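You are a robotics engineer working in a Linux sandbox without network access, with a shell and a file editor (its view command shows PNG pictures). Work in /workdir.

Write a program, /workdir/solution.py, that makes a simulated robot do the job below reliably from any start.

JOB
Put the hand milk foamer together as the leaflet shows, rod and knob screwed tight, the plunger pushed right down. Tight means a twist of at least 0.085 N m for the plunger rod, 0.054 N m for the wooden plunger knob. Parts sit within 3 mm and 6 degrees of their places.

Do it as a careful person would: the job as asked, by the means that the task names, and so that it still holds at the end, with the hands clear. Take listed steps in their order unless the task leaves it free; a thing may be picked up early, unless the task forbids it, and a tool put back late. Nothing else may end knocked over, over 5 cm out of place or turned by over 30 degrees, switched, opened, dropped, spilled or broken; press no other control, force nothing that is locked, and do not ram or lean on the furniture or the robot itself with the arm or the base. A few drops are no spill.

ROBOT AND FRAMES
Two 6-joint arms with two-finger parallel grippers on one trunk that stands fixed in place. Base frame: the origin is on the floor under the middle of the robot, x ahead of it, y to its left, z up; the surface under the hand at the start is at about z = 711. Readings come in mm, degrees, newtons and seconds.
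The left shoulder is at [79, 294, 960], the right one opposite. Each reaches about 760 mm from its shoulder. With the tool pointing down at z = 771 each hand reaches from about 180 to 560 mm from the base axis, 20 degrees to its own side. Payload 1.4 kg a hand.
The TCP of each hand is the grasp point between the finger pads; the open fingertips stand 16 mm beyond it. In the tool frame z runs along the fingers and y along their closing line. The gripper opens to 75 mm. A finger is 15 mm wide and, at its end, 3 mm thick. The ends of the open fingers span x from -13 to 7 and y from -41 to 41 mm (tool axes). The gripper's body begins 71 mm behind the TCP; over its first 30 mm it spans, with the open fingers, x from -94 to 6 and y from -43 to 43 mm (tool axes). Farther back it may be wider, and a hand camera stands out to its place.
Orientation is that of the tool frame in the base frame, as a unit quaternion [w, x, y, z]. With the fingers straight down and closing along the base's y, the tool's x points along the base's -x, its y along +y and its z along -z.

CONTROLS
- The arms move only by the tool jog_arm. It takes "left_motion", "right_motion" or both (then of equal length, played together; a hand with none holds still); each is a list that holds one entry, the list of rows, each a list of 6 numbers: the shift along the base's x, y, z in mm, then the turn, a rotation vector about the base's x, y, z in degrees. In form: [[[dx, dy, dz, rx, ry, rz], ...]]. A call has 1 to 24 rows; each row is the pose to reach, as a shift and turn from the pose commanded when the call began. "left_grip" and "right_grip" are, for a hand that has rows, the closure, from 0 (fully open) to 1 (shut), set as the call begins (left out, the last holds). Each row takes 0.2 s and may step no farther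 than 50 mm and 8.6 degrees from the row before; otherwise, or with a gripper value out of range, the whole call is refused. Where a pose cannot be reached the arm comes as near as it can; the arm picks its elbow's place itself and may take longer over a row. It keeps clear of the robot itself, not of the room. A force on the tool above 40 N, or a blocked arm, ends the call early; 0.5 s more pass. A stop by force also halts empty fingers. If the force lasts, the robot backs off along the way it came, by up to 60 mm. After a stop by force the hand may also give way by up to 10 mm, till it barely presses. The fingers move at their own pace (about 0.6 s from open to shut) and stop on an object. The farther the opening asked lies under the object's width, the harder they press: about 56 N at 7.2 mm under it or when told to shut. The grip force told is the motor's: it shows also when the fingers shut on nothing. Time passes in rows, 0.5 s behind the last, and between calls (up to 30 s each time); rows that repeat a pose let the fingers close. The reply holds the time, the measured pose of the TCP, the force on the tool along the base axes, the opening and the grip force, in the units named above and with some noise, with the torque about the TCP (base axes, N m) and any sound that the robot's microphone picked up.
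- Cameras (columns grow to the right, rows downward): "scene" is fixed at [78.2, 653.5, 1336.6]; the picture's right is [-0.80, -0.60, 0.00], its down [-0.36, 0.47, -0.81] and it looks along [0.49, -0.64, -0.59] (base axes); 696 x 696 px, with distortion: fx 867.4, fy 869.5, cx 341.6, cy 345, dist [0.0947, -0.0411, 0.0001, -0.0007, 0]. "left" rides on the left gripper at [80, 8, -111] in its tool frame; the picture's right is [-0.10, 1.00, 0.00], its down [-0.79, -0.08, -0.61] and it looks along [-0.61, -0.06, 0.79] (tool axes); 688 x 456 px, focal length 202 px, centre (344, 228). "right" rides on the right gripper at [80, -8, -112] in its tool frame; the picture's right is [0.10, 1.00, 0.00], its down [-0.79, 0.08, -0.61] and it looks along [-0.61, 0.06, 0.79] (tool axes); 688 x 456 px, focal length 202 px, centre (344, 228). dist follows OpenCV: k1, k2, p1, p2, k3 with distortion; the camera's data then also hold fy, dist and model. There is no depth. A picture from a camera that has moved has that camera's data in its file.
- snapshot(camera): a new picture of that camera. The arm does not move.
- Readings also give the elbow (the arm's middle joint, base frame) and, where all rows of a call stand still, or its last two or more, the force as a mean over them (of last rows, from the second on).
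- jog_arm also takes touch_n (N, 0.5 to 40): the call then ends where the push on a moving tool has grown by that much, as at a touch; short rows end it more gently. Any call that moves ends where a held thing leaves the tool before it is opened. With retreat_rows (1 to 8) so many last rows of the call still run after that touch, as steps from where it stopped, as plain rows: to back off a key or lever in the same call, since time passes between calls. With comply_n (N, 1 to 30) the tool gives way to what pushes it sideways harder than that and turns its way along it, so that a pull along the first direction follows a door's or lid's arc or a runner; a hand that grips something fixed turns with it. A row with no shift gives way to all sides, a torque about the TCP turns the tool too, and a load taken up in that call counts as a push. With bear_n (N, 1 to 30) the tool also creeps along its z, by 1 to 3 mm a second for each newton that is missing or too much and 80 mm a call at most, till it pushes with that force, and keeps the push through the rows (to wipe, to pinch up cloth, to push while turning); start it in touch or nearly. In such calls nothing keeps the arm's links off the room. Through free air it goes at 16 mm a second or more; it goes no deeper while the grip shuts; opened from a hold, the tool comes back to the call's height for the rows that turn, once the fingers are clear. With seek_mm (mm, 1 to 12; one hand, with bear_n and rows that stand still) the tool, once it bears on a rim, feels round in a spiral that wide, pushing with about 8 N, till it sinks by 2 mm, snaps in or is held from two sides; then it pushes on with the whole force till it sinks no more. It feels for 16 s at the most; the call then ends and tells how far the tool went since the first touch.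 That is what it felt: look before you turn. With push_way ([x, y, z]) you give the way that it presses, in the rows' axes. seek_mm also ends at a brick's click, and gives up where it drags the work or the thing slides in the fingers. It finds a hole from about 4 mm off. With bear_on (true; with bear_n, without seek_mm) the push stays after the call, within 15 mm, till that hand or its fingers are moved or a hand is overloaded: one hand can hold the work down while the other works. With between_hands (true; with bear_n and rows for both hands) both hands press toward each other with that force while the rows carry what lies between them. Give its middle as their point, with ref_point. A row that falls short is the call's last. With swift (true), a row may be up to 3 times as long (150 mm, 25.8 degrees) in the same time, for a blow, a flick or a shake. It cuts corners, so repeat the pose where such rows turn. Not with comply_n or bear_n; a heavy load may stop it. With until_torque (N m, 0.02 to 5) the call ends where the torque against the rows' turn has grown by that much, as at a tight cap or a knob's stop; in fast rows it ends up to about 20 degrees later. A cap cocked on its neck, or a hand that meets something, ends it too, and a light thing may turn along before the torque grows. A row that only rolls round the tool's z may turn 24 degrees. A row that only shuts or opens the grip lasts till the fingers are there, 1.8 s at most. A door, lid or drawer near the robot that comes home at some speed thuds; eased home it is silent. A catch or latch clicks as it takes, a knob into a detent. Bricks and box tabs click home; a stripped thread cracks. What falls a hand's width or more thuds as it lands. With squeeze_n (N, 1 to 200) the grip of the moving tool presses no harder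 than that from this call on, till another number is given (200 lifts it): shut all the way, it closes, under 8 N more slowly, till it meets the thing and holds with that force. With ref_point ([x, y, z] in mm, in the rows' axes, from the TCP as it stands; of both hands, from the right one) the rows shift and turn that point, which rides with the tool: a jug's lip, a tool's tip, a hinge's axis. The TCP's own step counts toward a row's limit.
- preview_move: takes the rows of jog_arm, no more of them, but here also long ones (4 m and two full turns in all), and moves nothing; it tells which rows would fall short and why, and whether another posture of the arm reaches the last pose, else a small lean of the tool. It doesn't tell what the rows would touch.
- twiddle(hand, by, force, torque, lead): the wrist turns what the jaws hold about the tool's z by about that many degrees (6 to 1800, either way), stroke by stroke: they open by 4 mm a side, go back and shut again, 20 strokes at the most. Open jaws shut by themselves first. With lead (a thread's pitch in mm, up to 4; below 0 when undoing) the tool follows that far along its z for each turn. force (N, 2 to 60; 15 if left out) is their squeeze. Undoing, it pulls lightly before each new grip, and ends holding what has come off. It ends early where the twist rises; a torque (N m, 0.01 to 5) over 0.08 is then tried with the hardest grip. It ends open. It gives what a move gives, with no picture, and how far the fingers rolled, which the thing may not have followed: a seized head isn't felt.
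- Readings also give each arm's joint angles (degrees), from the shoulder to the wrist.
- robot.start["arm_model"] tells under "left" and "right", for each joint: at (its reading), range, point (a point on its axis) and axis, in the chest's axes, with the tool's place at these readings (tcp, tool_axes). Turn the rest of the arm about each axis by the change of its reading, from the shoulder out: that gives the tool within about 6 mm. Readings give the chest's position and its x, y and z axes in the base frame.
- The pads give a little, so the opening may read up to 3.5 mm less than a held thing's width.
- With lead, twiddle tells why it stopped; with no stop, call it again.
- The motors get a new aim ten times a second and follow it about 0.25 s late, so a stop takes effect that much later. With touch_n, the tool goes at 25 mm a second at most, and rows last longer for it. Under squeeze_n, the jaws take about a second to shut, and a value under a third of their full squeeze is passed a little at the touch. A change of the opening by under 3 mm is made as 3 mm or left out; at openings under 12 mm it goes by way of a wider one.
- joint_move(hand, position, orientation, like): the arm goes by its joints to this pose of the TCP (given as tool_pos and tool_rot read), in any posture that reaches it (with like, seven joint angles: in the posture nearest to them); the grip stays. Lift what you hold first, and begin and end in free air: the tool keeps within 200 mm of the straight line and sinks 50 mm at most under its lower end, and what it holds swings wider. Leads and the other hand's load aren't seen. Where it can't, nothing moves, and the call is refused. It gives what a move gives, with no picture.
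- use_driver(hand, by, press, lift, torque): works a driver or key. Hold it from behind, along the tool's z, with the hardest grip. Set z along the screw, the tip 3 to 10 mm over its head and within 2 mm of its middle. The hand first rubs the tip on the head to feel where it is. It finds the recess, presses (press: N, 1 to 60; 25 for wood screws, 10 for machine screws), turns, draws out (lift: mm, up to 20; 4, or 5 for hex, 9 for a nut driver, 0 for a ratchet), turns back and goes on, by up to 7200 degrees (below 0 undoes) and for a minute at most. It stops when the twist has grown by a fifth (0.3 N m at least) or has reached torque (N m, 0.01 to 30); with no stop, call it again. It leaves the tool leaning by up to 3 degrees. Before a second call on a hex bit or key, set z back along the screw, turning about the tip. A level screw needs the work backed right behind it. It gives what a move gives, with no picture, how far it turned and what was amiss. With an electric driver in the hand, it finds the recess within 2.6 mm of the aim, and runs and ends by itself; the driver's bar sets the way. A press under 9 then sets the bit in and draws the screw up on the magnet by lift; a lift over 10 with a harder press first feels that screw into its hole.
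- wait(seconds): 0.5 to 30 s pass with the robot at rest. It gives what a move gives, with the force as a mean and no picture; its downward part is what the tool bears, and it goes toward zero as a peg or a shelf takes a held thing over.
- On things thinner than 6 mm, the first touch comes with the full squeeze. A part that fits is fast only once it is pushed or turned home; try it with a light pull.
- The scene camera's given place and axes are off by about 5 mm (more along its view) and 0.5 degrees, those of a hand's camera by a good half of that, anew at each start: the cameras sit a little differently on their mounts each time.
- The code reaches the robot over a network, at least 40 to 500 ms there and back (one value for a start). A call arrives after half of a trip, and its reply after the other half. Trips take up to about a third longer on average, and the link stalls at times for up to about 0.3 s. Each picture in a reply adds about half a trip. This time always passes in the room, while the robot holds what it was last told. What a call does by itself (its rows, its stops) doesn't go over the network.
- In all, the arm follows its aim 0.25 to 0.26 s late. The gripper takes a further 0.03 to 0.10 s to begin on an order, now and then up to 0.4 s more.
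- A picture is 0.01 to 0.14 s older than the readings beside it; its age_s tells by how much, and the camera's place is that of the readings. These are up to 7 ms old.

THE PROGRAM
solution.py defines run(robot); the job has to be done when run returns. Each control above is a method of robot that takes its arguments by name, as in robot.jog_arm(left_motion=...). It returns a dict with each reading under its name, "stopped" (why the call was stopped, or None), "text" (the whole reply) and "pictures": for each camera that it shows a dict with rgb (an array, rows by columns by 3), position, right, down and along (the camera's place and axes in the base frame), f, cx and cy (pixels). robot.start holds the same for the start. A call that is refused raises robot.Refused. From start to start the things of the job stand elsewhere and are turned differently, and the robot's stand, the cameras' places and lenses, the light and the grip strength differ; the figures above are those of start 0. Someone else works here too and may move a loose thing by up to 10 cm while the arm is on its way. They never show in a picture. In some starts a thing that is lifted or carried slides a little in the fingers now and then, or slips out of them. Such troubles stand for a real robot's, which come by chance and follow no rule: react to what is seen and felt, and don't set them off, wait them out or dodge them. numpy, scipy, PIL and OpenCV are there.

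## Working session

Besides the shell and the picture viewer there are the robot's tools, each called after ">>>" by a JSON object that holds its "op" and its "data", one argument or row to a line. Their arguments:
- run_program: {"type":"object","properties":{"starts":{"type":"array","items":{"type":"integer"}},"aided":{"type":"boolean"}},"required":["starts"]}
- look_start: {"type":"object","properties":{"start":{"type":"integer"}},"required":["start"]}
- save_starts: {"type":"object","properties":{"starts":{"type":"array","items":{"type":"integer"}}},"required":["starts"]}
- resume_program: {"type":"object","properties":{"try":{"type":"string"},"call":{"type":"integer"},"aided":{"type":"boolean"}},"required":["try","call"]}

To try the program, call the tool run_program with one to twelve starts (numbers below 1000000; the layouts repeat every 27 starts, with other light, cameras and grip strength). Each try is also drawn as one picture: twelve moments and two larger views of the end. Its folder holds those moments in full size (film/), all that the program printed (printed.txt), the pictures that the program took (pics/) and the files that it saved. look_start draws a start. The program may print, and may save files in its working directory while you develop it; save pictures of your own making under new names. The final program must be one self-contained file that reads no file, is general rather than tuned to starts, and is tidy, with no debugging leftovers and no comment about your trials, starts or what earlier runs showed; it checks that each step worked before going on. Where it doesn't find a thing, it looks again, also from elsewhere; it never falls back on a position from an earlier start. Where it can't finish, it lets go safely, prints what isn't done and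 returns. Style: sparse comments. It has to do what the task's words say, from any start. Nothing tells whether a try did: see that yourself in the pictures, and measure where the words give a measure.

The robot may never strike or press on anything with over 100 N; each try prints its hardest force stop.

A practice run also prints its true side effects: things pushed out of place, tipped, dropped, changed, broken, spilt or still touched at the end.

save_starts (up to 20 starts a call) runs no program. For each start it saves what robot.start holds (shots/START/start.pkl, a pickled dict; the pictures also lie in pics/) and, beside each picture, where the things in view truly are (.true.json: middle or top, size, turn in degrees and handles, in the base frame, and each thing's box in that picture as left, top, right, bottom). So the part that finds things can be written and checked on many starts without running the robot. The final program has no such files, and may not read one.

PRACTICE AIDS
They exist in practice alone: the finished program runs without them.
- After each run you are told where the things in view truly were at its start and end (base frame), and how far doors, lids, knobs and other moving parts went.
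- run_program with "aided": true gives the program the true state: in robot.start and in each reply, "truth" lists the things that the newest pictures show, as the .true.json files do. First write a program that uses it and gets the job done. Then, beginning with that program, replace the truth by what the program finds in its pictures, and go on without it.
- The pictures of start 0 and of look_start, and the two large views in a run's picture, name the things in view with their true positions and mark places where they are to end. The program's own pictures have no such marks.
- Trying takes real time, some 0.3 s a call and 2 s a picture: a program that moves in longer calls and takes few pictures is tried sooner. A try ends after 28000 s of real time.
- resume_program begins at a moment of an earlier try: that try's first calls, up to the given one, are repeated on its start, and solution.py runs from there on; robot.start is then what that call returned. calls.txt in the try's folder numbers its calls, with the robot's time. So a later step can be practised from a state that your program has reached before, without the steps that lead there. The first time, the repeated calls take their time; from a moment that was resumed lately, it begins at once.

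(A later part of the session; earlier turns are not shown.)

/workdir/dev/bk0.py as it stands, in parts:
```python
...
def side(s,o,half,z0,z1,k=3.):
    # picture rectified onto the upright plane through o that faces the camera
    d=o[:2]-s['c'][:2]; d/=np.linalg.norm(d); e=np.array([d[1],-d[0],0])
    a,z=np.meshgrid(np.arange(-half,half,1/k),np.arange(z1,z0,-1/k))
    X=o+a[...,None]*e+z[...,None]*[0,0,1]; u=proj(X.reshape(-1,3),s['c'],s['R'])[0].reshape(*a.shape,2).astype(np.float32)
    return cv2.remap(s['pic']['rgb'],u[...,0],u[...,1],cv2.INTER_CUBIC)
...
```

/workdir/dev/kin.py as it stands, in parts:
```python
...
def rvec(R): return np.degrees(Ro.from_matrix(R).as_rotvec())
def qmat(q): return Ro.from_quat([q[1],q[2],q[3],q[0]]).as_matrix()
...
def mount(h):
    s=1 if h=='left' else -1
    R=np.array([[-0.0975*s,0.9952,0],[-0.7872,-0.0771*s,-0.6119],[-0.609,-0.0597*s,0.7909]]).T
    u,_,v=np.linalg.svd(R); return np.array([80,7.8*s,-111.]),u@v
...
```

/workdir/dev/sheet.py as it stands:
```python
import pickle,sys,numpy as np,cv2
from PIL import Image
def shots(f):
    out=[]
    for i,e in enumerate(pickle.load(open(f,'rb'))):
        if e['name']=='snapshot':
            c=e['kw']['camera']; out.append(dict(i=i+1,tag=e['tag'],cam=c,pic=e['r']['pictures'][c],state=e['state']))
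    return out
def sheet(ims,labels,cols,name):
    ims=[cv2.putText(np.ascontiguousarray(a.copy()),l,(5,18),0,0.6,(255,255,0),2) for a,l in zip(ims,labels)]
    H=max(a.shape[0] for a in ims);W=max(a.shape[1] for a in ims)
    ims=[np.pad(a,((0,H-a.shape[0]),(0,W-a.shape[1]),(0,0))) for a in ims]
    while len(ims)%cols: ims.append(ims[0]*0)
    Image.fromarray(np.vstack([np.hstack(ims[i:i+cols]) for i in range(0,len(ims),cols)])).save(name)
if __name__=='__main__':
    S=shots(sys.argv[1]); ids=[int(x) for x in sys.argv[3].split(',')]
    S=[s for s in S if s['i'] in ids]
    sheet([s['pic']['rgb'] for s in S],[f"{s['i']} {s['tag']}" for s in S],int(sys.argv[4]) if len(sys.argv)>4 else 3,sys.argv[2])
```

```bash
cd /workdir; cat > /tmp/a.py <<'E'
import sys; sys.path.insert(0,'dev')
from kin import *
import pickle
np.set_printoptions(precision=2,suppress=True,linewidth=200)
o=[]
for s in range(40):
    d=pickle.load(open(f'shots/{s}/start.pkl','rb')); row=list(d['chest position'])
    for h in('left','right'):
        p=d['pictures'][h]; R=qmat(d[h+'_tool_rot']); C=np.array([p['right'],p['down'],p['along']]).T
        row+=[p['f'],p['cx'],p['cy'],len(p),*R.T@(p['position']-d[h+'_tool_pos']),*rvec(R.T@C@mount(h)[1].T),*d[h+'_tool_pos']]
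    o.append(row)
o=np.array(o); print(o.min(0));print(o.max(0))
from sheet import *
S={s['i']:s for s in shots('runs/005_start0/log.pkl')}
print([(i,s['cam'][0],s['tag'],s['state'][s['cam']+'_gripper_width']) for i,s in S.items() if s['cam']!='scene'])
d=pickle.load(open(f'shots/0/start.pkl','rb'))
ims=[d['pictures']['left']['rgb'],S[24]['pic']['rgb']]
sheet([(255*(a/255.)**.7).astype(np.uint8) for a in ims],['',''],2,'view/a.png')
E
python3 /tmp/a.py
```

```text
[  -0.1    -0.2   959.8   202.4   344.    228.      9.     78.97    6.82 -111.22   -0.09   -0.14   -0.22  263.9    77.2   948.8   202.4   344.    228.      9.     79.44   -8.33 -111.37   -0.15
   -0.16   -0.09  260.8  -497.1   947.4 ]
[   0.2     0.2   960.2   202.4   344.    228.      9.     81.02    8.44 -110.31    0.16    0.18    0.14  386.9   521.4  1025.9   202.4   344.    228.      9.     80.81   -7.49 -110.32    0.11
    0.15    0.1   383.4   -20.5  1016.1 ]
[(2, 'l', 'over', 74.9), (4, 'l', 'plate_hi', 74.9), (6, 'l', 'plate', 74.9), (8, 'l', 'plate_lo', 74.9), (10, 'l', 'plate', 74.9), (12, 'l', 'plate_side', 74.9), (14, 'l', 'plate_side2', 74.9), (16, 'l', 'x', 74.9), (18, 'l', 'beaker', 74.9), (20, 'l', 'beaker2', 74.9), (22, 'l', 'beaker3', 74.9), (24, 'l', 'holder2', 74.9), (26, 'l', 'spacer_hi', 74.9), (28, 'l', 'spacer', 74.9), (30, 'l', 'spacer2', 74.9), (32, 'l', 'spacer3', 74.9), (34, 'l', 'lid', 74.9), (36, 'l', 'lid2', 74.9), (38, 'l', 'black_hi', 74.9), (40, 'l', 'black', 74.9), (42, 'l', 'black3', 74.9), (44, 'l', 'black4', 74.9), (46, 'l', 'rod', 74.9), (48, 'l', 'away', 74.9), (50, 'r', 'over', 74.9), (52, 'r', 'knob_hi', 74.9), (54, 'r', 'knob', 74.9), (56, 'r', 'knob2', 74.9), (58, 'r', 'knob3', 74.9), (60, 'r', 'red_', 74.9), (62, 'r', 'red', 74.9), (64, 'r', 'red2', 74.9), (66, 'r',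 'rod', 74.9), (68, 'r', 'x', 74.9), (70, 'r', 'grip', 74.9), (72, 'r', 'grip2', 74.9), (75, 'l', 'close0.3', 53.0), (76, 'r', 'close0.3', 74.9), (78, 'l', 'close0.6', 29.9), (79, 'r', 'close0.6', 74.9), (81, 'l', 'close0.9', 8.1), (82, 'r', 'close0.9', 74.9), (84, 'l', 'close1.0', 0.0), (85, 'r', 'close1.0', 74.9)]
```

View /workdir/view/a.png

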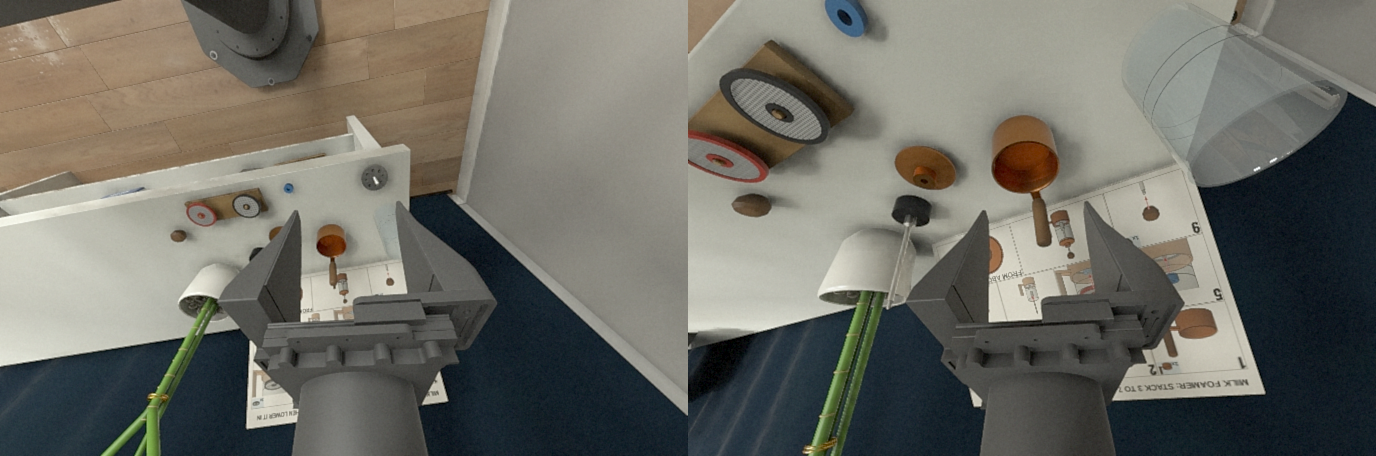

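```bash
cd /workdir; cat > /tmp/a.py <<'E'
import sys; sys.path.insert(0,'dev')
from kin import *
from sheet import *
np.set_printoptions(precision=2,suppress=True,linewidth=200)
for h in('left','right'):
  o=[]
  for s in shots('runs/005_start0/log.pkl'):
    if s['cam']!=h: continue
    p=s['pic']; C=np.array([p['right'],p['down'],p['along']]).T; R=C@mount(h)[1].T; st=s['state']
    o.append([*R.T@(p['position']-st[h+'_tool_pos']),*rvec(qmat(st[h+'_tool_rot']).T@R)])
  print(h,np.mean(o,0),np.std(o,0),np.median(o,0)); print(np.array(o)[:8])
  o=[]
  for s in range(40):
    st=pickle.load(open(f'shots/{s}/start.pkl','rb'));p=st['pictures'][h]; C=np.array([p['right'],p['down'],p['along']]).T; R=C@mount(h)[1].T
    o.append([*R.T@(p['position']-st[h+'_tool_pos']),*rvec(qmat(st[h+'_tool_rot']).T@R)])
  print(h,np.mean(o,0),np.std(o,0))
E
python3 /tmp/a.py
```

```text
left [  79.21    7.83 -110.35    0.07   -0.01   -0.01] [0.56 0.45 0.31 0.05 0.06 0.06] [  79.11    7.76 -110.36    0.08   -0.02   -0.  ]
[[  78.88    7.65 -110.25    0.16    0.06    0.06]
 [  78.71    7.34 -110.62    0.04    0.01    0.02]
 [  79.02    7.5  -110.34    0.06    0.1     0.09]
 [  78.87    7.36 -110.32    0.08    0.02    0.  ]
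 [  78.76    7.41 -110.73    0.03   -0.07    0.  ]
 [  79.55    8.14 -110.05    0.05    0.05    0.01]
 [  80.01    8.67 -110.28    0.03   -0.02   -0.06]
 [  79.2     8.06 -110.21    0.11   -0.03   -0.03]]
left [  79.87    7.69 -110.88    0.02   -0.01   -0.03] [0.54 0.45 0.28 0.07 0.07 0.06]
right [  80.47   -8.   -110.88    0.02    0.05    0.02] [0.35 0.18 0.2  0.06 0.05 0.04] [  80.59   -7.99 -110.89    0.02    0.05    0.03]
[[  79.79   -7.98 -110.92    0.01   -0.06    0.07]
 [  80.16   -8.13 -110.4     0.08    0.05    0.02]
 [  80.26   -7.66 -110.79    0.06    0.09    0.04]
 [  80.53   -7.96 -110.7     0.02    0.12   -0.07]
 [  80.86   -8.   -110.9     0.09    0.07   -0.05]
 [  80.54   -7.91 -111.13    0.04    0.      0.04]
 [  80.06   -8.1  -110.59    0.09   -0.03   -0.06]
 [  79.87   -7.86 -111.05    0.13    0.03    0.09]]
right [  80.02   -7.88 -110.88   -0.     -0.      0.01] [0.23 0.19 0.21 0.06 0.07 0.06]
```

```bash
mkdir -p /workdir/src; cd /workdir; cat > src/a_geometry.py <<'E'
"""Puts the hand milk foamer together, guided by the two hand cameras. Units: mm, degrees, newtons."""
import itertools

import cv2
import numpy as np

RAD = np.pi / 180
TABLE = 711.0
UP = np.array([0.0, 0.0, 1.0])


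class Trouble(Exception):
    """A step did not work out."""


# ---------------------------------------------------------------- geometry

def norm(v, **kw):
    return np.linalg.norm(v, **kw)


def unit(v):
    return v / np.maximum(norm(v, axis=-1, keepdims=True), 1e-12)


def skew(v):
    return np.array([[0, -v[2], v[1]], [v[2], 0, -v[0]], [-v[1], v[0], 0]])


def rot(v):
    return cv2.Rodrigues(np.asarray(v, float) * RAD)[0]


def rotvec(R):
    v = np.array([R[2, 1] - R[1, 2], R[0, 2] - R[2, 0], R[1, 0] - R[0, 1]]) / 2
    s, c = norm(v), (np.trace(R) - 1) / 2
    if s < 1e-4 and c < 0:
        return cv2.Rodrigues(R)[0].ravel() / RAD
    return unit(v) * np.arctan2(s, c) / RAD


def swing(a, b):
    """The least rotation that takes the direction a to b."""
    v = np.cross(a, b)
    return rot(unit(v) * np.arctan2(norm(v), a @ b) / RAD)


def from_quaternion(q):
    return rot(unit(np.array(q[1:], float)) * 2 * np.arctan2(norm(q[1:]), q[0]) / RAD)


def frame(p=(0, 0, 0), R=None):
    T = np.eye(4)
    T[:3, 3] = p
    if R is not None:
        T[:3, :3] = R
    return T


def inverse(T):
    return frame(-T[:3, 3] @ T[:3, :3], T[:3, :3].T)


def carry(T, points):
    return np.asarray(points, float) @ T[:3, :3].T + T[:3, 3]


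def shifted(T, d):
    return frame(T[:3, 3] + d, T[:3, :3])


def turned(T, R, about):
    return frame(about + R @ (T[:3, 3] - about), R @ T[:3, :3])


def tilt(T):
    return np.arccos(np.clip(T[2, 2], -1, 1)) / RAD


def attitude(yaw, pitch=0.0):
    """Fingers down, leaning by pitch toward the compass direction yaw; the camera is on the other side."""
    return rot([0, 0, yaw]) @ rot([0, -pitch, 0]) @ np.diag([-1.0, 1.0, -1.0])


def twist_map(R, origin, at):
    """From a small shift and turn about origin, in the axes R, to the shift at a point and the turn."""
    A = np.zeros((6, 6))
    A[:3, :3] = A[3:, 3:] = R
    A[:3, 3:] = RAD * skew(origin - at) @ R
    return A


# ---------------------------------------------------------------- shapes

class Lathe:
    """A round shape. Its profile (r, z) runs anticlockwise; a third entry marks a circle that shows as a crease."""

    def __init__(self, *profile, rings=(), clear=False):
        self.corner = np.array([p[:2] for p in profile], float)
        self.crease = np.array([len(p) > 2 for p in profile])
        self.side = np.roll(self.corner, -1, 0) - self.corner
        self.normal = unit(self.side[:, ::-1] * [1, -1])
        self.radius, self.height = self.corner.max(0)
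        self.rings, self.clear = rings, clear
        self.drums = [(max(r, r + dr), z, z + dz) for (r, z), (dr, dz) in zip(self.corner, self.side) if dz > 0.1]

    def distance(self, X):
        r = np.hypot(X[:, 0], X[:, 1])
        best = np.inf
        for radius, low, high in self.drums:
            a, b = r - radius, np.maximum(low - X[:, 2], X[:, 2] - high)
            best = np.minimum(best, np.hypot(np.maximum(a, 0), np.maximum(b, 0)) + np.minimum(np.maximum(a, b), 0))
        return best

    def skin(self):
        az = np.arange(14) * 2 * np.pi / 14
        return np.vstack([np.c_[r * np.cos(az), r * np.sin(az), 0 * az + z] for r, low, high in self.drums
                          for z in np.linspace(low, high, 2 + int((high - low) / 15))])

    def hides(self, X, eye):
        real = (self.corner[:, 0] > 0) | (self.side[:, 0] != 0)
        a, e, d = self.corner[real], self.side[real], eye - X
        least = 0.6 / norm(d, axis=1, keepdims=True)
        A, B, C = (np.sum(p[:, :2] * q[:, :2], 1, keepdims=True) for p, q in ((d, d), (d, X), (X, X)))
        flat = np.abs(e[:, 1]) < 1e-6
        with np.errstate(all='ignore'):
            t = (a[:, 1] - X[:, 2:]) / d[:, 2:]
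            r = np.sqrt(A * t * t + 2 * B * t + C) - a[:, 0]
            hit = flat & (t > least) & (t < 1) & (r * (r - e[:, 0]) < 0)
            slope = e[:, 0] / e[:, 1]
            r0, r1 = a[:, 0] + slope * (X[:, 2:] - a[:, 1]), slope * d[:, 2:]
            qa, qb, qc = A - r1 * r1, B - r0 * r1, C - r0 * r0
            for sign in (1, -1):
                t = (sign * np.sqrt(qb * qb - qa * qc) - qb) / qa
                z = X[:, 2:] + t * d[:, 2:] - a[:, 1]
                hit |= ~flat & (t > least) & (t < 1) & (z * (z - e[:, 1]) < 0)
        return hit.any(1)

    def outline(self, eye, step):
        """Rows of point, tangent and a flag for thin dark lines, for the edges seen from eye."""
        far, toward = np.hypot(eye[0], eye[1]), np.arctan2(eye[1], eye[0])

        def circle(r, z, line=0):
            az = np.linspace(0, 2 * np.pi, max(10, int(2 * np.pi * r / step)), endpoint=False)
            c, s, o = np.cos(az), np.sin(az), 0 * az
            return np.c_[r * c, r * s, o + z, -s, c, o, o + line], far * np.cos(az - toward) - r

        rows = []
        for i, ((r, z), e, n) in enumerate(zip(self.corner, self.side, self.normal)):
            if r > 0:
                points, ahead = circle(r, z)
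                before, after = (m[0] * ahead + m[1] * (eye[2] - z) > 0 for m in (self.normal[i - 1], n))
                convex = self.side[i - 1, 0] * e[1] > self.side[i - 1, 1] * e[0]
                rows.append(points[(before != after) & convex | before & after & self.crease[i]])
            count = int(norm(e) / step)
            if n[0] > 1e-3 and count and abs(r * n[0] - n[1] * (eye[2] - z)) < n[0] * far:
                half = np.arccos((r * n[0] - n[1] * (eye[2] - z)) / (n[0] * far))
                p = [r, z] + (np.arange(count)[:, None] + 0.5) / count * e
                for az in (toward + half, toward - half):
                    lift = np.array([[np.cos(az), np.sin(az), 0], [0, 0, 1]])
                    rows.append(np.c_[p @ lift, np.tile(unit(e) @ lift, (count, 1)), np.zeros(count)])
        rows = np.vstack(rows)
        rows = rows[~self.hides(rows[:, :3], eye)]
        return np.vstack([rows] + [circle(self.radius, z, 1)[0] for z in self.rings])


class Block:
    """A box that is only kept clear of."""

    def __init__(self, low, high):
        self.low, self.high = np.array(low, float), np.array(high, float)

    def distance(self, X):
        d = np.maximum(self.low - X, X - self.high)
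        return norm(np.maximum(d, 0), axis=1) + np.minimum(d.max(1), 0)


DISC = Lathe((3.25, 0), (26, 0), (26, 5), (22, 5, 1), (21.99, 4, 1), (7.01, 4, 1), (7, 5, 1), (3.25, 5))
SHAPES = {
    'holder': Lathe((0, 0), (33.7, 0), (33.7, 40), (31.5, 40, 1), (31.5, 3), (0, 3)),
    'handle': Lathe((0, 22), (8, 22), (8, 95), (0, 95)),
    'beaker': Lathe((0, 0), (30, 0), (30, 115, 1), (0, 115), rings=(50.2, 65.3), clear=True),
    'plate': Lathe((0, 0), (26, 0), (26, 8.7), (3, 8.7), (3, 37), (0, 37)),
    'black disc': DISC,
    'red disc': DISC,
    'spacer': Lathe((3.3, 0), (8.9, 0), (8.9, 10), (3.3, 10, 1)),
    'rod': Lathe((0, 0), (7, 0), (7, 27.5), (3.2, 30.7), (3.2, 123.3), (2.45, 123.31), (2.45, 133), (0, 133)),
    'stand': Lathe((0, 0), (22.5, 0), (22.5, 22), (8, 22), (8, 6), (0, 6)),
    'lid': Lathe((3.3, 0), (26, 0), (26, 7.7), (30.35, 7.7), (30.35, 10.8), (10.7, 14.8), (10.7, 26), (3.3, 26, 1)),
    'knob': Lathe((0, 0), (7.65, 0), (13.35, 9.1), (13.35, 17.8), (9.8, 22.7), (0, 25)),
}
HANDLE_OUT = 60.0


# ---------------------------------------------------------------- what is known, and how well

class Belief:
    """One Kalman filter over the errors of both arms and the poses of all things."""

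    def __init__(self):
        self.x, self.P = np.zeros(0), np.zeros((0, 0))

    def add(self, sd):
        slot = slice(len(self.x), len(self.x) + len(sd))
        self.x, self.P = np.pad(self.x, (0, len(sd))), np.pad(self.P, (0, len(sd)))
        self.P[slot, slot] = np.diag(np.square(sd))
        return slot

    def fade(self, slot, keep, sd):
        keep = np.broadcast_to(keep, len(sd))
        self.x[slot] *= keep
        self.P[slot] *= keep[:, None]
        self.P[:, slot] *= keep
        self.P[slot, slot] += np.diag(np.square(sd))

    def update(self, J, H, g, narrow=True):
        """Takes in the cost (e H e) / 2 - g e of e = J dx."""
        PJ = self.P @ J.T
        gain = PJ @ np.linalg.inv(np.eye(len(J)) + H @ J @ PJ)
        self.x += gain @ g
        if narrow:
            self.P -= gain @ H @ PJ.T
            self.P = (self.P + self.P.T) / 2


class Body:
    """A thing whose pose is kept relative to its parent: the room (None), a hand or another thing."""

    def __init__(self, belief, name, shape=None):
        self.belief, self.name, self.shape = belief, name, shape
        self.slot = belief.add(np.zeros(6))
        self.parent, self.rest, self.known = None, np.eye(4), False
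        self.match = 0.0

    def local(self):
        x = self.belief.x[self.slot]
        return frame(self.rest[:3, 3] + x[:3], rot(x[3:]) @ self.rest[:3, :3])

    def pose(self):
        return self.parent.pose() @ self.local() if self.parent else self.local()

    def point(self, height=0.0):
        return carry(self.pose(), height * UP)

    def own_map(self, at):
        return twist_map(self.parent.pose()[:3, :3] if self.parent else np.eye(3), self.point(), at)

    def jacobian(self, at):
        J = self.parent.jacobian(at) if self.parent else np.zeros((6, len(self.belief.x)))
        J[:, self.slot] += self.own_map(at)
        return J

    def rides_on(self, other):
        return self is other or self.parent is other or isinstance(self.parent, Body) and self.parent.rides_on(other)

    def put(self, parent, T, sd):
        self.parent, self.rest, self.known = parent, T, True
        self.belief.fade(self.slot, 0.0, sd)

    def hand_to(self, parent):
        T, at = self.pose(), self.point()
        J = self.jacobian(at) - (parent.jacobian(at) if parent else 0)
        self.parent, self.rest = parent, inverse(parent.pose()) @ T if parent else T
        self.belief.x[self.slot] = 0
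        J = np.linalg.solve(self.own_map(at), J)
        self.belief.P[self.slot] = J @ self.belief.P
        self.belief.P[:, self.slot] = self.belief.P @ J.T

    def loosen(self, sd, height=0.0):
        """Adds doubt, in the parent's axes, about the point at that height."""
        A = twist_map(np.eye(3), carry(self.local(), height * UP), self.local()[:3, 3])
        self.belief.P[self.slot, self.slot] += A @ np.diag(np.square(sd)) @ A.T

    def settle(self, z, sd):
        """It now stands upright at the height z, near where it was."""
        self.hand_to(None)
        self.rest = frame([*self.rest[:2, 3], z], swing(self.rest[:3, 2], UP) @ self.rest[:3, :3])
        self.belief.fade(self.slot, np.array([1, 1, 0, 0, 0, 1.0]), [sd, sd, 0.1, 0.1, 0.1, sd])

    def doubt(self, other, height=0.0):
        """The covariance of the shift and turn relative to another thing or hand."""
        J = self.jacobian(self.point(height)) - other.jacobian(self.point(height))
        return J @ self.belief.P @ J.T


E
cat > src/b_vision.py <<'E'
# ---------------------------------------------------------------- pictures

FINGER_INNER = np.array([[-7.38, 0, 15], [-12.09, 0, 10], [-20.44, 0, 0], [-29.85, 0, -15], [-39.61, 0, -30],
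                         [-50.41, 0, -45]])
FINGER_OUTER = np.array([[5, 2.9, 14], [5, 4.54, 5], [5, 7.18, -10], [5, 13.33, -25], [5, 19.66, -40],
                         [5, 23.69, -50]])
FINGER_HULL = np.vstack([FINGER_INNER, FINGER_OUTER,
                         [[-7, 0, 16], [5, 0, 16], [5, 3, 16], [5, 0, -62], [5, 26, -62], [-94, 0, -58]]])
PALM_HULL = np.array(list(itertools.product((-94, 7), (-48, 48), (-58, -96))), float)
MOTOR_HULL = np.array(list(itertools.product((-44, -14), (-32, 32), (-96, -200))), float)


def both_fingers(points, width):
    one = points + [0, width / 2, 0]
    return one, one * [1, -1, 1]


def finger_outline(width):
    rows = []
    for chain in both_fingers(FINGER_INNER, width) + both_fingers(FINGER_OUTER, width):
        for a, b in zip(chain, chain[1:]):
            rows += [[*(a + t * (b - a)), *unit(b - a), 0] for t in (np.arange(6) + 0.5) / 6]
    return np.array(rows)


def sample(image, u):
    u = u.astype(np.float32)
    return cv2.remap(image, u[..., 0], u[..., 1], cv2.INTER_CUBIC, borderMode=cv2.BORDER_REPLICATE)


def edge_maps(image, cap):
    """How much like an edge each pixel looks, for eight directions."""
    gx, gy = cv2.Sobel(image, -1, 1, 0, scale=0.125), cv2.Sobel(image, -1, 0, 1, scale=0.125)
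    total = np.ones((1, image.shape[2]), np.float32)
    xx, xy, yy = (cv2.transform(a, total) for a in (gx * gx, gx * gy, gy * gy))
    maps = []
    for az in np.arange(8) * np.pi / 8:
        c, s = float(np.cos(az)), float(np.sin(az))
        e = c * c * xx + 2 * c * s * xy + s * s * yy
        maps.append(e / (e + cap * cap))
    maps = np.array(maps)
    return maps - 0.8 * np.roll(maps, 4, 0)


class Picture:
    def __init__(self, shot):
        self.rgb = shot['rgb']
        self.f, self.centre = shot['f'], np.array([shot['cx'], shot['cy']]) - 0.5
        self.size = np.array(self.rgb.shape[1::-1])
        level = np.percentile(self.rgb[::4, ::4], 85)
        self.tone = (170 * ((self.rgb.astype(np.float32) + 4) / level) ** 0.7).astype(np.float32)
        self.layers, self.maps = {}, {}
        self.free = np.ones(self.rgb.shape[:2], np.uint8)

    def layer(self, clear):
        """Glass shows mainly as a blue tint, so for it the tint is stressed."""
        if clear not in self.layers:
            image = cv2.GaussianBlur(self.tone, (0, 0), 0.6)
            if clear:
                tint = cv2.GaussianBlur(self.tone[..., 2] - self.tone[..., 0], (0, 0), 1.0)
                image = np.dstack([image.mean(2), 4 * tint])
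            self.layers[clear] = image
        return self.layers[clear]

    def edges(self, clear, blur):
        if (clear, blur) not in self.maps:
            self.maps[clear, blur] = (np.array([cv2.GaussianBlur(m, (0, 0), blur) for m in self.edges(clear, 0)])
                                      if blur else edge_maps(self.layer(clear), 5 if clear else 10))
        return self.maps[clear, blur]

    def project(self, X):
        return X[..., :2] / np.maximum(X[..., 2:], 1.0) * self.f + self.centre

    def at(self, image, u, *index):
        col, row = (np.clip(u[..., i] + 0.5, 0, self.size[i] - 1).astype(int) for i in (0, 1))
        return image[(*index, row, col)]

    def shows(self, X):
        u = self.project(X)
        return (X[..., 2] > 20) & np.all((u > 3) & (u < self.size - 4), -1) & (self.at(self.free, u) > 0)

    def mask_hand(self, mount, width):
        for hull in both_fingers(FINGER_HULL, width) + (PALM_HULL, MOTOR_HULL):
            u = np.clip(self.project(carry(inverse(mount), hull)), -2000, 2000)
            cv2.fillConvexPoly(self.free, cv2.convexHull(np.int32(np.round(u))), 0)
        self.free = cv2.erode(self.free, np.ones((5, 5)))

    def find_edges(self, u, n, line, reach, clear):
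        """The offset along n to the likeliest edge or thin line near each point, and its strength."""
        s = np.arange(-reach - 2, reach + 2.01, 0.5)
        along = n[:, ::-1] * [-1, 1]
        strip = np.mean([sample(self.layer(clear), (u + k * along)[:, None] + s[:, None] * n[:, None])
                         for k in (-1, 0, 1)], 0)
        g = norm(strip[:, 4:-2] - strip[:, 2:-4], axis=2)
        if line.any():
            grey = strip[line, :, 0]
            g[line] = np.maximum(np.minimum(grey[:, :-6], grey[:, 6:]) * 2 + grey[:, :-6] + grey[:, 6:]
                                 - 4 * grey[:, 3:-3], 0) / 2
        s = s[3:-3]
        peak = (g[:, 1:-1] >= g[:, :-2]) & (g[:, 1:-1] > g[:, 2:])
        score = peak * g[:, 1:-1] ** 0.7 * np.exp(-0.5 * (s[1:-1] / (0.6 * reach)) ** 2)
        j, i = score.argmax(1) + 1, np.arange(len(u))
        a, b, c = g[i, j - 1], g[i, j], g[i, j + 1]
        found = score.max(1) > 0
        return (s[j] + 0.25 * (a - c) / np.minimum(a - 2 * b + c, -1e-6)) * found, b * found

    def match(self, rows, middle, S, clear=False, floor=0.12):
        """Fits edges (camera frame) whose shift and turn about middle have the covariance S.

        Gives the best shift and turn, the cost (H, g) that the picture puts on them, and the share of edges found."""
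        X, T, line = rows[:, :3], rows[:, 3:6], rows[:, 6] > 0

        def view(e):
            R = rot(e[3:])
            Y = (X - middle) @ R.T + middle + e[:3]
            u = self.project(Y)
            n = unit(self.project(Y + 0.01 * T @ R.T) - u)[:, ::-1] * [-1, 1]
            d = self.f / Y[:, 2:] * np.c_[n, -np.sum(n * Y[:, :2], 1) / Y[:, 2]]
            return u, n, np.c_[d, RAD * np.cross(Y - middle - e[:3], d)]

        e, spread = np.zeros(6), S
        u, n, A = view(e)
        turn = np.round(np.arctan2(n[:, 1], n[:, 0]) / np.pi * 8).astype(int) % 8
        few = slice(None, None, 1 + len(X) // 140)
        for _ in range(3):
            values, vectors = np.linalg.eigh(spread)
            root = vectors * np.sqrt(np.maximum(values, 0))
            values, vectors = np.linalg.eigh(root.T @ A.T @ A @ root / len(A))
            pixels, ways = np.sqrt(np.maximum(values, 1e-9)), root @ vectors
            if pixels[-1] < 0.45:
                break
            step = next(s for s in 0.7 * 1.2 ** np.arange(40) if np.prod(2 * (3.2 * pixels // s) + 1) < 9000)
            grid = np.array(list(itertools.product(*(np.arange(-(3.2 * p // step), 3.2 * p // step + 1) * step / p
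                                                     for p in pixels))))
            grid = grid[norm(grid, axis=1) < 3.6]
            E = e + grid @ ways.T
            Y = X[few] + E[:, None, :3] + RAD * np.cross(E[:, None, 3:], X[few] - middle)
            score = self.at(self.edges(clear, 0 if step < 1 else int(min(step + 0.5, 4))), self.project(Y), turn[few])
            score = score.mean(1)
            e = E[np.argmax(score - 0.006 * score.max() * np.sum(grid ** 2, 1))]
            if step < 1:
                break
            spread = ways * np.minimum(1, 0.6 * step / pixels) ** 2 @ ways.T
        for reach in (2.5, 2.0, 1.5, 1.5):
            u, n, A = view(e)
            off, strength = self.find_edges(u, n, line, reach, clear)
            strength = strength * (2 if clear else 1)
            w = (strength > 5) * np.minimum(strength / 25, 1) / (1 + (off / (0.3 * reach)) ** 2) ** 2 / 0.5 ** 2
            outward = np.sign(np.sum(n * (u - u.mean(0)), 1)) * ~line
            B = np.c_[A, n, outward]
            H, g = B.T @ (w[:, None] * B), B.T @ (w * (off + A @ e))
            K = H[:6, 6:] @ np.linalg.inv(H[6:, 6:] + np.eye(3) / floor ** 2)
            H, g = H[:6, :6] - K @ H[6:, :6], g[:6] - K @ g[6:]
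            e = S @ np.linalg.solve(np.eye(6) + H @ S, g)
        u, n, _ = view(e)
        off, strength = self.find_edges(u, n, line, 1.5, clear)
        return e, H, g, np.mean((np.abs(off) < 0.7) & (strength > (4 if clear else 8)))

    def room_turn(self, R, S):
        """The turn that lines the camera's axes R up with the room's straight edges, and its covariance."""
        grey = np.clip(self.tone.mean(2), 0, 255).astype(np.uint8)
        lines = cv2.createLineSegmentDetector(cv2.LSD_REFINE_STD, 0.8).detect(grey)[0]
        lines = np.zeros((0, 4)) if lines is None else lines.reshape(-1, 4)
        middle, half = (lines[:, :2] + lines[:, 2:]) / 2, (lines[:, 2:] - lines[:, :2]) / 2
        keep = (norm(half, axis=1) > 11) & (self.at(self.free, middle) > 0)
        middle, half = (middle[keep] - self.centre) / self.f, half[keep]
        length = 2 * norm(half, axis=1)

        def miss(turn):
            axes = (rot(turn) @ R)[None]
            d = unit(axes[..., :2] - middle[:, None] * axes[..., 2:])
            return half[:, None, 0] * d[..., 1] - half[:, None, 1] * d[..., 0]

        spans = [np.arange(-n, n + 1) * 1.5 for n in np.minimum(3 * np.sqrt(np.diag(S)), 10) // 1.5]
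        turn = np.array(max(itertools.product(*spans), key=lambda t: length @ np.exp(
            -0.5 * (np.abs(miss(t)).min(1) / (length / 2) / RAD) ** 2)))
        for slack in (1.2, 0.8, 0.5, 0.3, 0.2, 0.2):
            r = miss(turn)
            pick = np.arange(len(r)), np.abs(r).argmin(1)
            J = np.stack([(miss(turn + 0.01 * d) - r)[pick] / 0.01 for d in np.eye(3)], 1)
            sd = np.hypot(0.1 + 0.5 / np.sqrt(length), slack * RAD * length / 4)
            w = 1 / sd ** 2 / (1 + (r[pick] / sd / 2) ** 2) ** 2
            H = J.T @ (w[:, None] * J) + np.eye(3) / 25
            turn = turn - np.linalg.solve(H, J.T @ (w * r[pick]))
        return turn, 4 * np.linalg.inv(H) + 0.12 ** 2 * np.eye(3)


E
cat > src/c_arm.py <<'E'
# ---------------------------------------------------------------- the arms

LINKS = np.array([[20, 0, 0], [0, 0, 264], [245, 0, 60], [74, 0, 0], [0, 0, 0], [166.3, 0, -44]], float)
FLANGE = np.array([[0, 0, 1], [0, 1, 0], [-1, 0, 0]], float)
LOWEST = np.array([-140, -80, 24, -85, 5, -116])
HIGHEST = np.array([165, 114, 170, 85, 175, 116])
FRICTION = np.array([0.25, 0.9, 0.6, 0.45, 0.35, 0.35])
PLAY = 0.19
FULL_WIDTH = 75.0
WANDER = np.array([0.08, 0.1, 0.1, 0.12, 0.12, 0.12, 0.4, 0.4, 0.4])


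class Arm:
    """One arm: its nominal kinematics, the errors on top of them as learnt from pictures, and plain moves."""

    def __init__(self, robot, belief, side):
        self.robot, self.belief, self.side = robot, belief, side
        self.sign = s = 1 if side == 'left' else -1
        self.shoulder = np.array(robot.start['chest position']) + [60, 300 * s, 0]
        self.axes = np.array([[0, 0, -s], [0, 1, 0], [0, 1, 0], [0, 1, 0], [0, 0, s], [-s, 0, 0]], float)
        along = unit(np.array([-0.609, -0.0597 * s, 0.7909]))
        right = unit(np.array([-0.0975 * s, 0.9952, 0]))
        right = unit(right - along * (right @ along))
        self.told_mount = frame([80, 7.8 * s, -110.9], np.c_[right, np.cross(along, right), along])
        self.mount = self.told_mount
        sag = [0, 0.1, 0.2, 0.6, 1.2, 0.5]
        self.joint_slot = belief.add(np.ravel([[2.0, 0.4, 0.4, 0.1, 0.1, k] for k in sag]))
        self.base_slot = belief.add([2, 2, 4, 0.4, 0.4, 0.4])
        self.tool_slot = belief.add([2, 2, 3, 0.4, 0.4, 0.4])
        self.wander_slot = belief.add(WANDER)
        self.q, self.lag, self.width, self.force = None, 0.0, FULL_WIDTH, np.zeros(3)
        self.read(robot.start)
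        self.aim = self.nominal(self.q)

    def chain(self, q):
        p, R, points, axes = self.shoulder, np.eye(3), [], []
        for axis, link, angle in zip(self.axes, LINKS, q - [0, 0, 90, 0, 90, 0]):
            points.append(p)
            axes.append(R @ axis)
            R = R @ rot(axis * angle)
            p = p + R @ link
        return frame(p, R @ FLANGE), np.array(points), np.array(axes)

    def nominal(self, q):
        return self.chain(q)[0]

    def joints(self, T):
        """The readings for a nominal pose, or None."""
        R, s = T[:3, :3], self.sign
        wrist = T[:3, 3] - R @ [44, 0, 166.3] - self.shoulder
        az = np.arctan2(wrist[1], wrist[0]) / RAD
        Q = rot([0, 0, -az]) @ R
        pitch = (np.arctan2(-Q[2, 2], Q[0, 2]) / RAD + 90) % 360 - 90
        yaw = np.arcsin(np.clip(Q[1, 2], -1, 1)) / RAD
        M = (rot([0, pitch, 0]) @ rot([0, 0, yaw])).T @ Q
        out = np.hypot(wrist[0], wrist[1]) - 20 - 74 * np.cos(pitch * RAD)
        up = wrist[2] + 74 * np.sin(pitch * RAD)
        upper, fore, span = 264.0, np.hypot(245, 60), np.hypot(out, up)
        if not upper - fore < span < upper + fore:
            return None
        q2 = 90 - (np.arctan2(up, out) + np.arccos((upper ** 2 + span ** 2 - fore ** 2) / (2 * upper * span))) / RAD
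        q3 = 180 + (np.arctan2(60, 245) - np.arccos((upper ** 2 + fore ** 2 - span ** 2) / (2 * upper * fore))) / RAD
        return np.array([-s * az, q2, q3, pitch - q2 - q3 + 90, 90 + s * yaw, -s * np.arctan2(M[2, 1], M[1, 1]) / RAD])

    def error_terms(self, q):
        """What each joint's error is taken to depend on: its angle and the weight that it bears."""
        T, points, axes = self.chain(q)
        masses = np.array([1.2, 0.9, 0.4, 0.35, 0.6]) * 9.81e-3
        centres = np.vstack([(points[1:4] + points[2:5]) / 2, points[4] + np.outer([30, 90], T[:3, 2])])
        load = np.zeros(6)
        for j in range(1, 6):
            lever = masses[j - 1:] @ (centres[j - 1:] - points[j])
            load[j] = lever[0] * axes[j, 1] - lever[1] * axes[j, 0]
        a = q * RAD
        return np.c_[np.ones(6), np.sin(a), np.cos(a), np.sin(2 * a), np.cos(2 * a), load]

    def true_chain(self, q):
        x, terms = self.belief.x, self.error_terms(q)
        wander, base, tool = x[self.wander_slot], x[self.base_slot], x[self.tool_slot]
        q = q + np.sum(terms * x[self.joint_slot].reshape(terms.shape), 1) + wander[:6] + [self.lag, 0, 0, 0, 0, 0]
        T, points, axes = self.chain(q)
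        B = shifted(turned(np.eye(4), rot(base[3:]), self.shoulder), base[:3] + wander[6:])
        return B @ T @ frame(tool[:3], rot(tool[3:])), carry(B, points), axes @ B[:3, :3].T, terms

    def pose(self, q=None):
        return self.true_chain(self.q if q is None else q)[0]

    def camera(self):
        return self.pose() @ self.mount

    def jacobian(self, at):
        T, points, axes, terms = self.true_chain(self.q)
        each = np.c_[RAD * np.cross(axes, at - points), axes].T
        J = np.zeros((6, len(self.belief.x)))
        J[:, self.joint_slot] = (each[:, :, None] * terms).reshape(6, -1)
        J[:, self.base_slot] = twist_map(np.eye(3), self.shoulder, at)
        J[:, self.tool_slot] = twist_map(T[:3, :3], T[:3, 3], at)
        J[:, self.wander_slot] = np.c_[each, np.eye(6, 3)]
        return J

    def solve(self, T, rounds=4):
        """The readings at which the tool truly has the pose T, or None."""
        guess = T @ inverse(self.pose()) @ self.nominal(self.q)
        q = self.joints(guess)
        if q is None:
            guess = shifted(guess, 30 * unit(self.shoulder - T[:3, 3]))
            q = self.joints(guess)
        for _ in range(rounds):
            if q is None:
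                return None
            guess = guess @ inverse(self.pose(q)) @ T
            q = self.joints(guess)
        return q if q is not None and np.all((q > LOWEST) & (q < HIGHEST)) else None

    def moved_to(self, q):
        if q is None:
            return
        if self.q is not None:
            change = np.abs(q - self.q)
            keep = np.exp(-np.r_[change[:6] / 25 + change.sum() / 300, [change.sum() / 150] * 3] - 0.002)
            self.belief.fade(self.wander_slot, keep, WANDER * np.sqrt(1 - keep ** 2))
            self.lag = float(np.clip(self.lag - (q - self.q)[0], -PLAY, PLAY))
            self.belief.fade(self.wander_slot, 1.0, np.eye(9)[0] * min(0.1, 0.02 + 0.02 * change.sum()))
        self.q = q

    def read(self, reply):
        s = self.side
        self.moved_to(self.joints(frame(reply[s + '_tool_pos'], from_quaternion(reply[s + '_tool_rot']))))
        self.width = reply[s + '_gripper_width']
        self.force = np.array(reply.get(s + '_mean force', reply[s + '_wrist_force']))
        self.torque = np.array(reply[s + '_torque'])

    def picture(self, shot=None):
        shot = shot or self.robot.snapshot(camera=self.side)['pictures'][self.side]
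        u, _, v = np.linalg.svd(np.c_[shot['right'], shot['down'], shot['along']])
        self.moved_to(self.joints(frame(shot['position'], u @ v) @ inverse(self.told_mount)))
        picture = Picture(shot)
        picture.mask_hand(self.mount, self.width)
        return picture

    def send(self, aims, width=None, **options):
        """Commands a list of joint aims, one a row, in as many calls as it takes."""
        if width is not None:
            options[self.side + '_grip'] = float(np.clip(1 - width / FULL_WIDTH, 0, 1))
        poses, last = [], self.aim
        for q in aims:
            T = self.nominal(q)
            shift, turn = T[:3, 3] - last[:3, 3], rotvec(T[:3, :3] @ last[:3, :3].T)
            count = int(max(norm(shift) / 45, norm(turn) / 8.2)) + 1
            poses += [frame(last[:3, 3] + shift * k / count, rot(turn * k / count) @ last[:3, :3])
                      for k in range(1, count + 1)]
            last = T
        while poses:
            size = 24
            while any(norm(rotvec(T[:3, :3] @ self.aim[:3, :3].T)) > 170 for T in poses[:size]):
                size -= 1
            part, poses = poses[:size], poses[size:]
            rows = [[*map(float, T[:3, 3] - self.aim[:3, 3]), *map(float, rotvec(T[:3, :3] @ self.aim[:3, :3].T))]
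                    for T in part]
            reply = self.robot.jog_arm(**{self.side + '_motion': [rows]}, **options)
            self.read(reply)
            self.aim = part[-1]
            if reply['stopped']:
                self.aim = self.nominal(self.q)
                return reply
        return reply

    def follow(self, waypoints, step=30.0, turn=6.0, **options):
        """Moves through joint waypoints, leading each joint by its friction, and comes to rest."""
        path = [self.q]
        for q in waypoints:
            a, b = self.nominal(path[-1]), self.nominal(q)
            count = int(max(norm(b[:3, 3] - a[:3, 3]) / step, np.abs(q - path[-1]).max() / turn)) + 1
            path += list(np.linspace(path[-1], q, count + 1)[1:])
        aims, lead = [], np.zeros(6)
        for a, b in zip(path, path[1:]):
            lead = np.clip(lead + 12 * (b - a), -FRICTION, FRICTION)
            aims.append(b + lead)
        return self.send(aims + [aims[-1], aims[-1], path[-1]], **options)

    def line(self, T, start=None, step=10.0):
        """Joint waypoints along the straight line to the true pose T, or None."""
        A = self.pose() if start is None else start
        shift, turn = T[:3, 3] - A[:3, 3], rotvec(T[:3, :3] @ A[:3, :3].T)
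        count = int(max(norm(shift) / step, norm(turn) / 8)) + 1
        path = [self.solve(frame(A[:3, 3] + shift * k / count, rot(turn * k / count) @ A[:3, :3]))
                for k in range(1, count + 1)]
        return None if any(q is None for q in path) else path

    def slide(self, T, step=10.0, **options):
        path = self.line(T, step=max(step, 4))
        if path is None:
            raise Trouble(f'the {self.side} arm cannot reach')
        return self.follow(path, step + 0.5, **options)

    def grip(self, width, **options):
        q = self.joints(self.aim)
        return self.send([q], width, **options)


E
```

```text
(no output)
```

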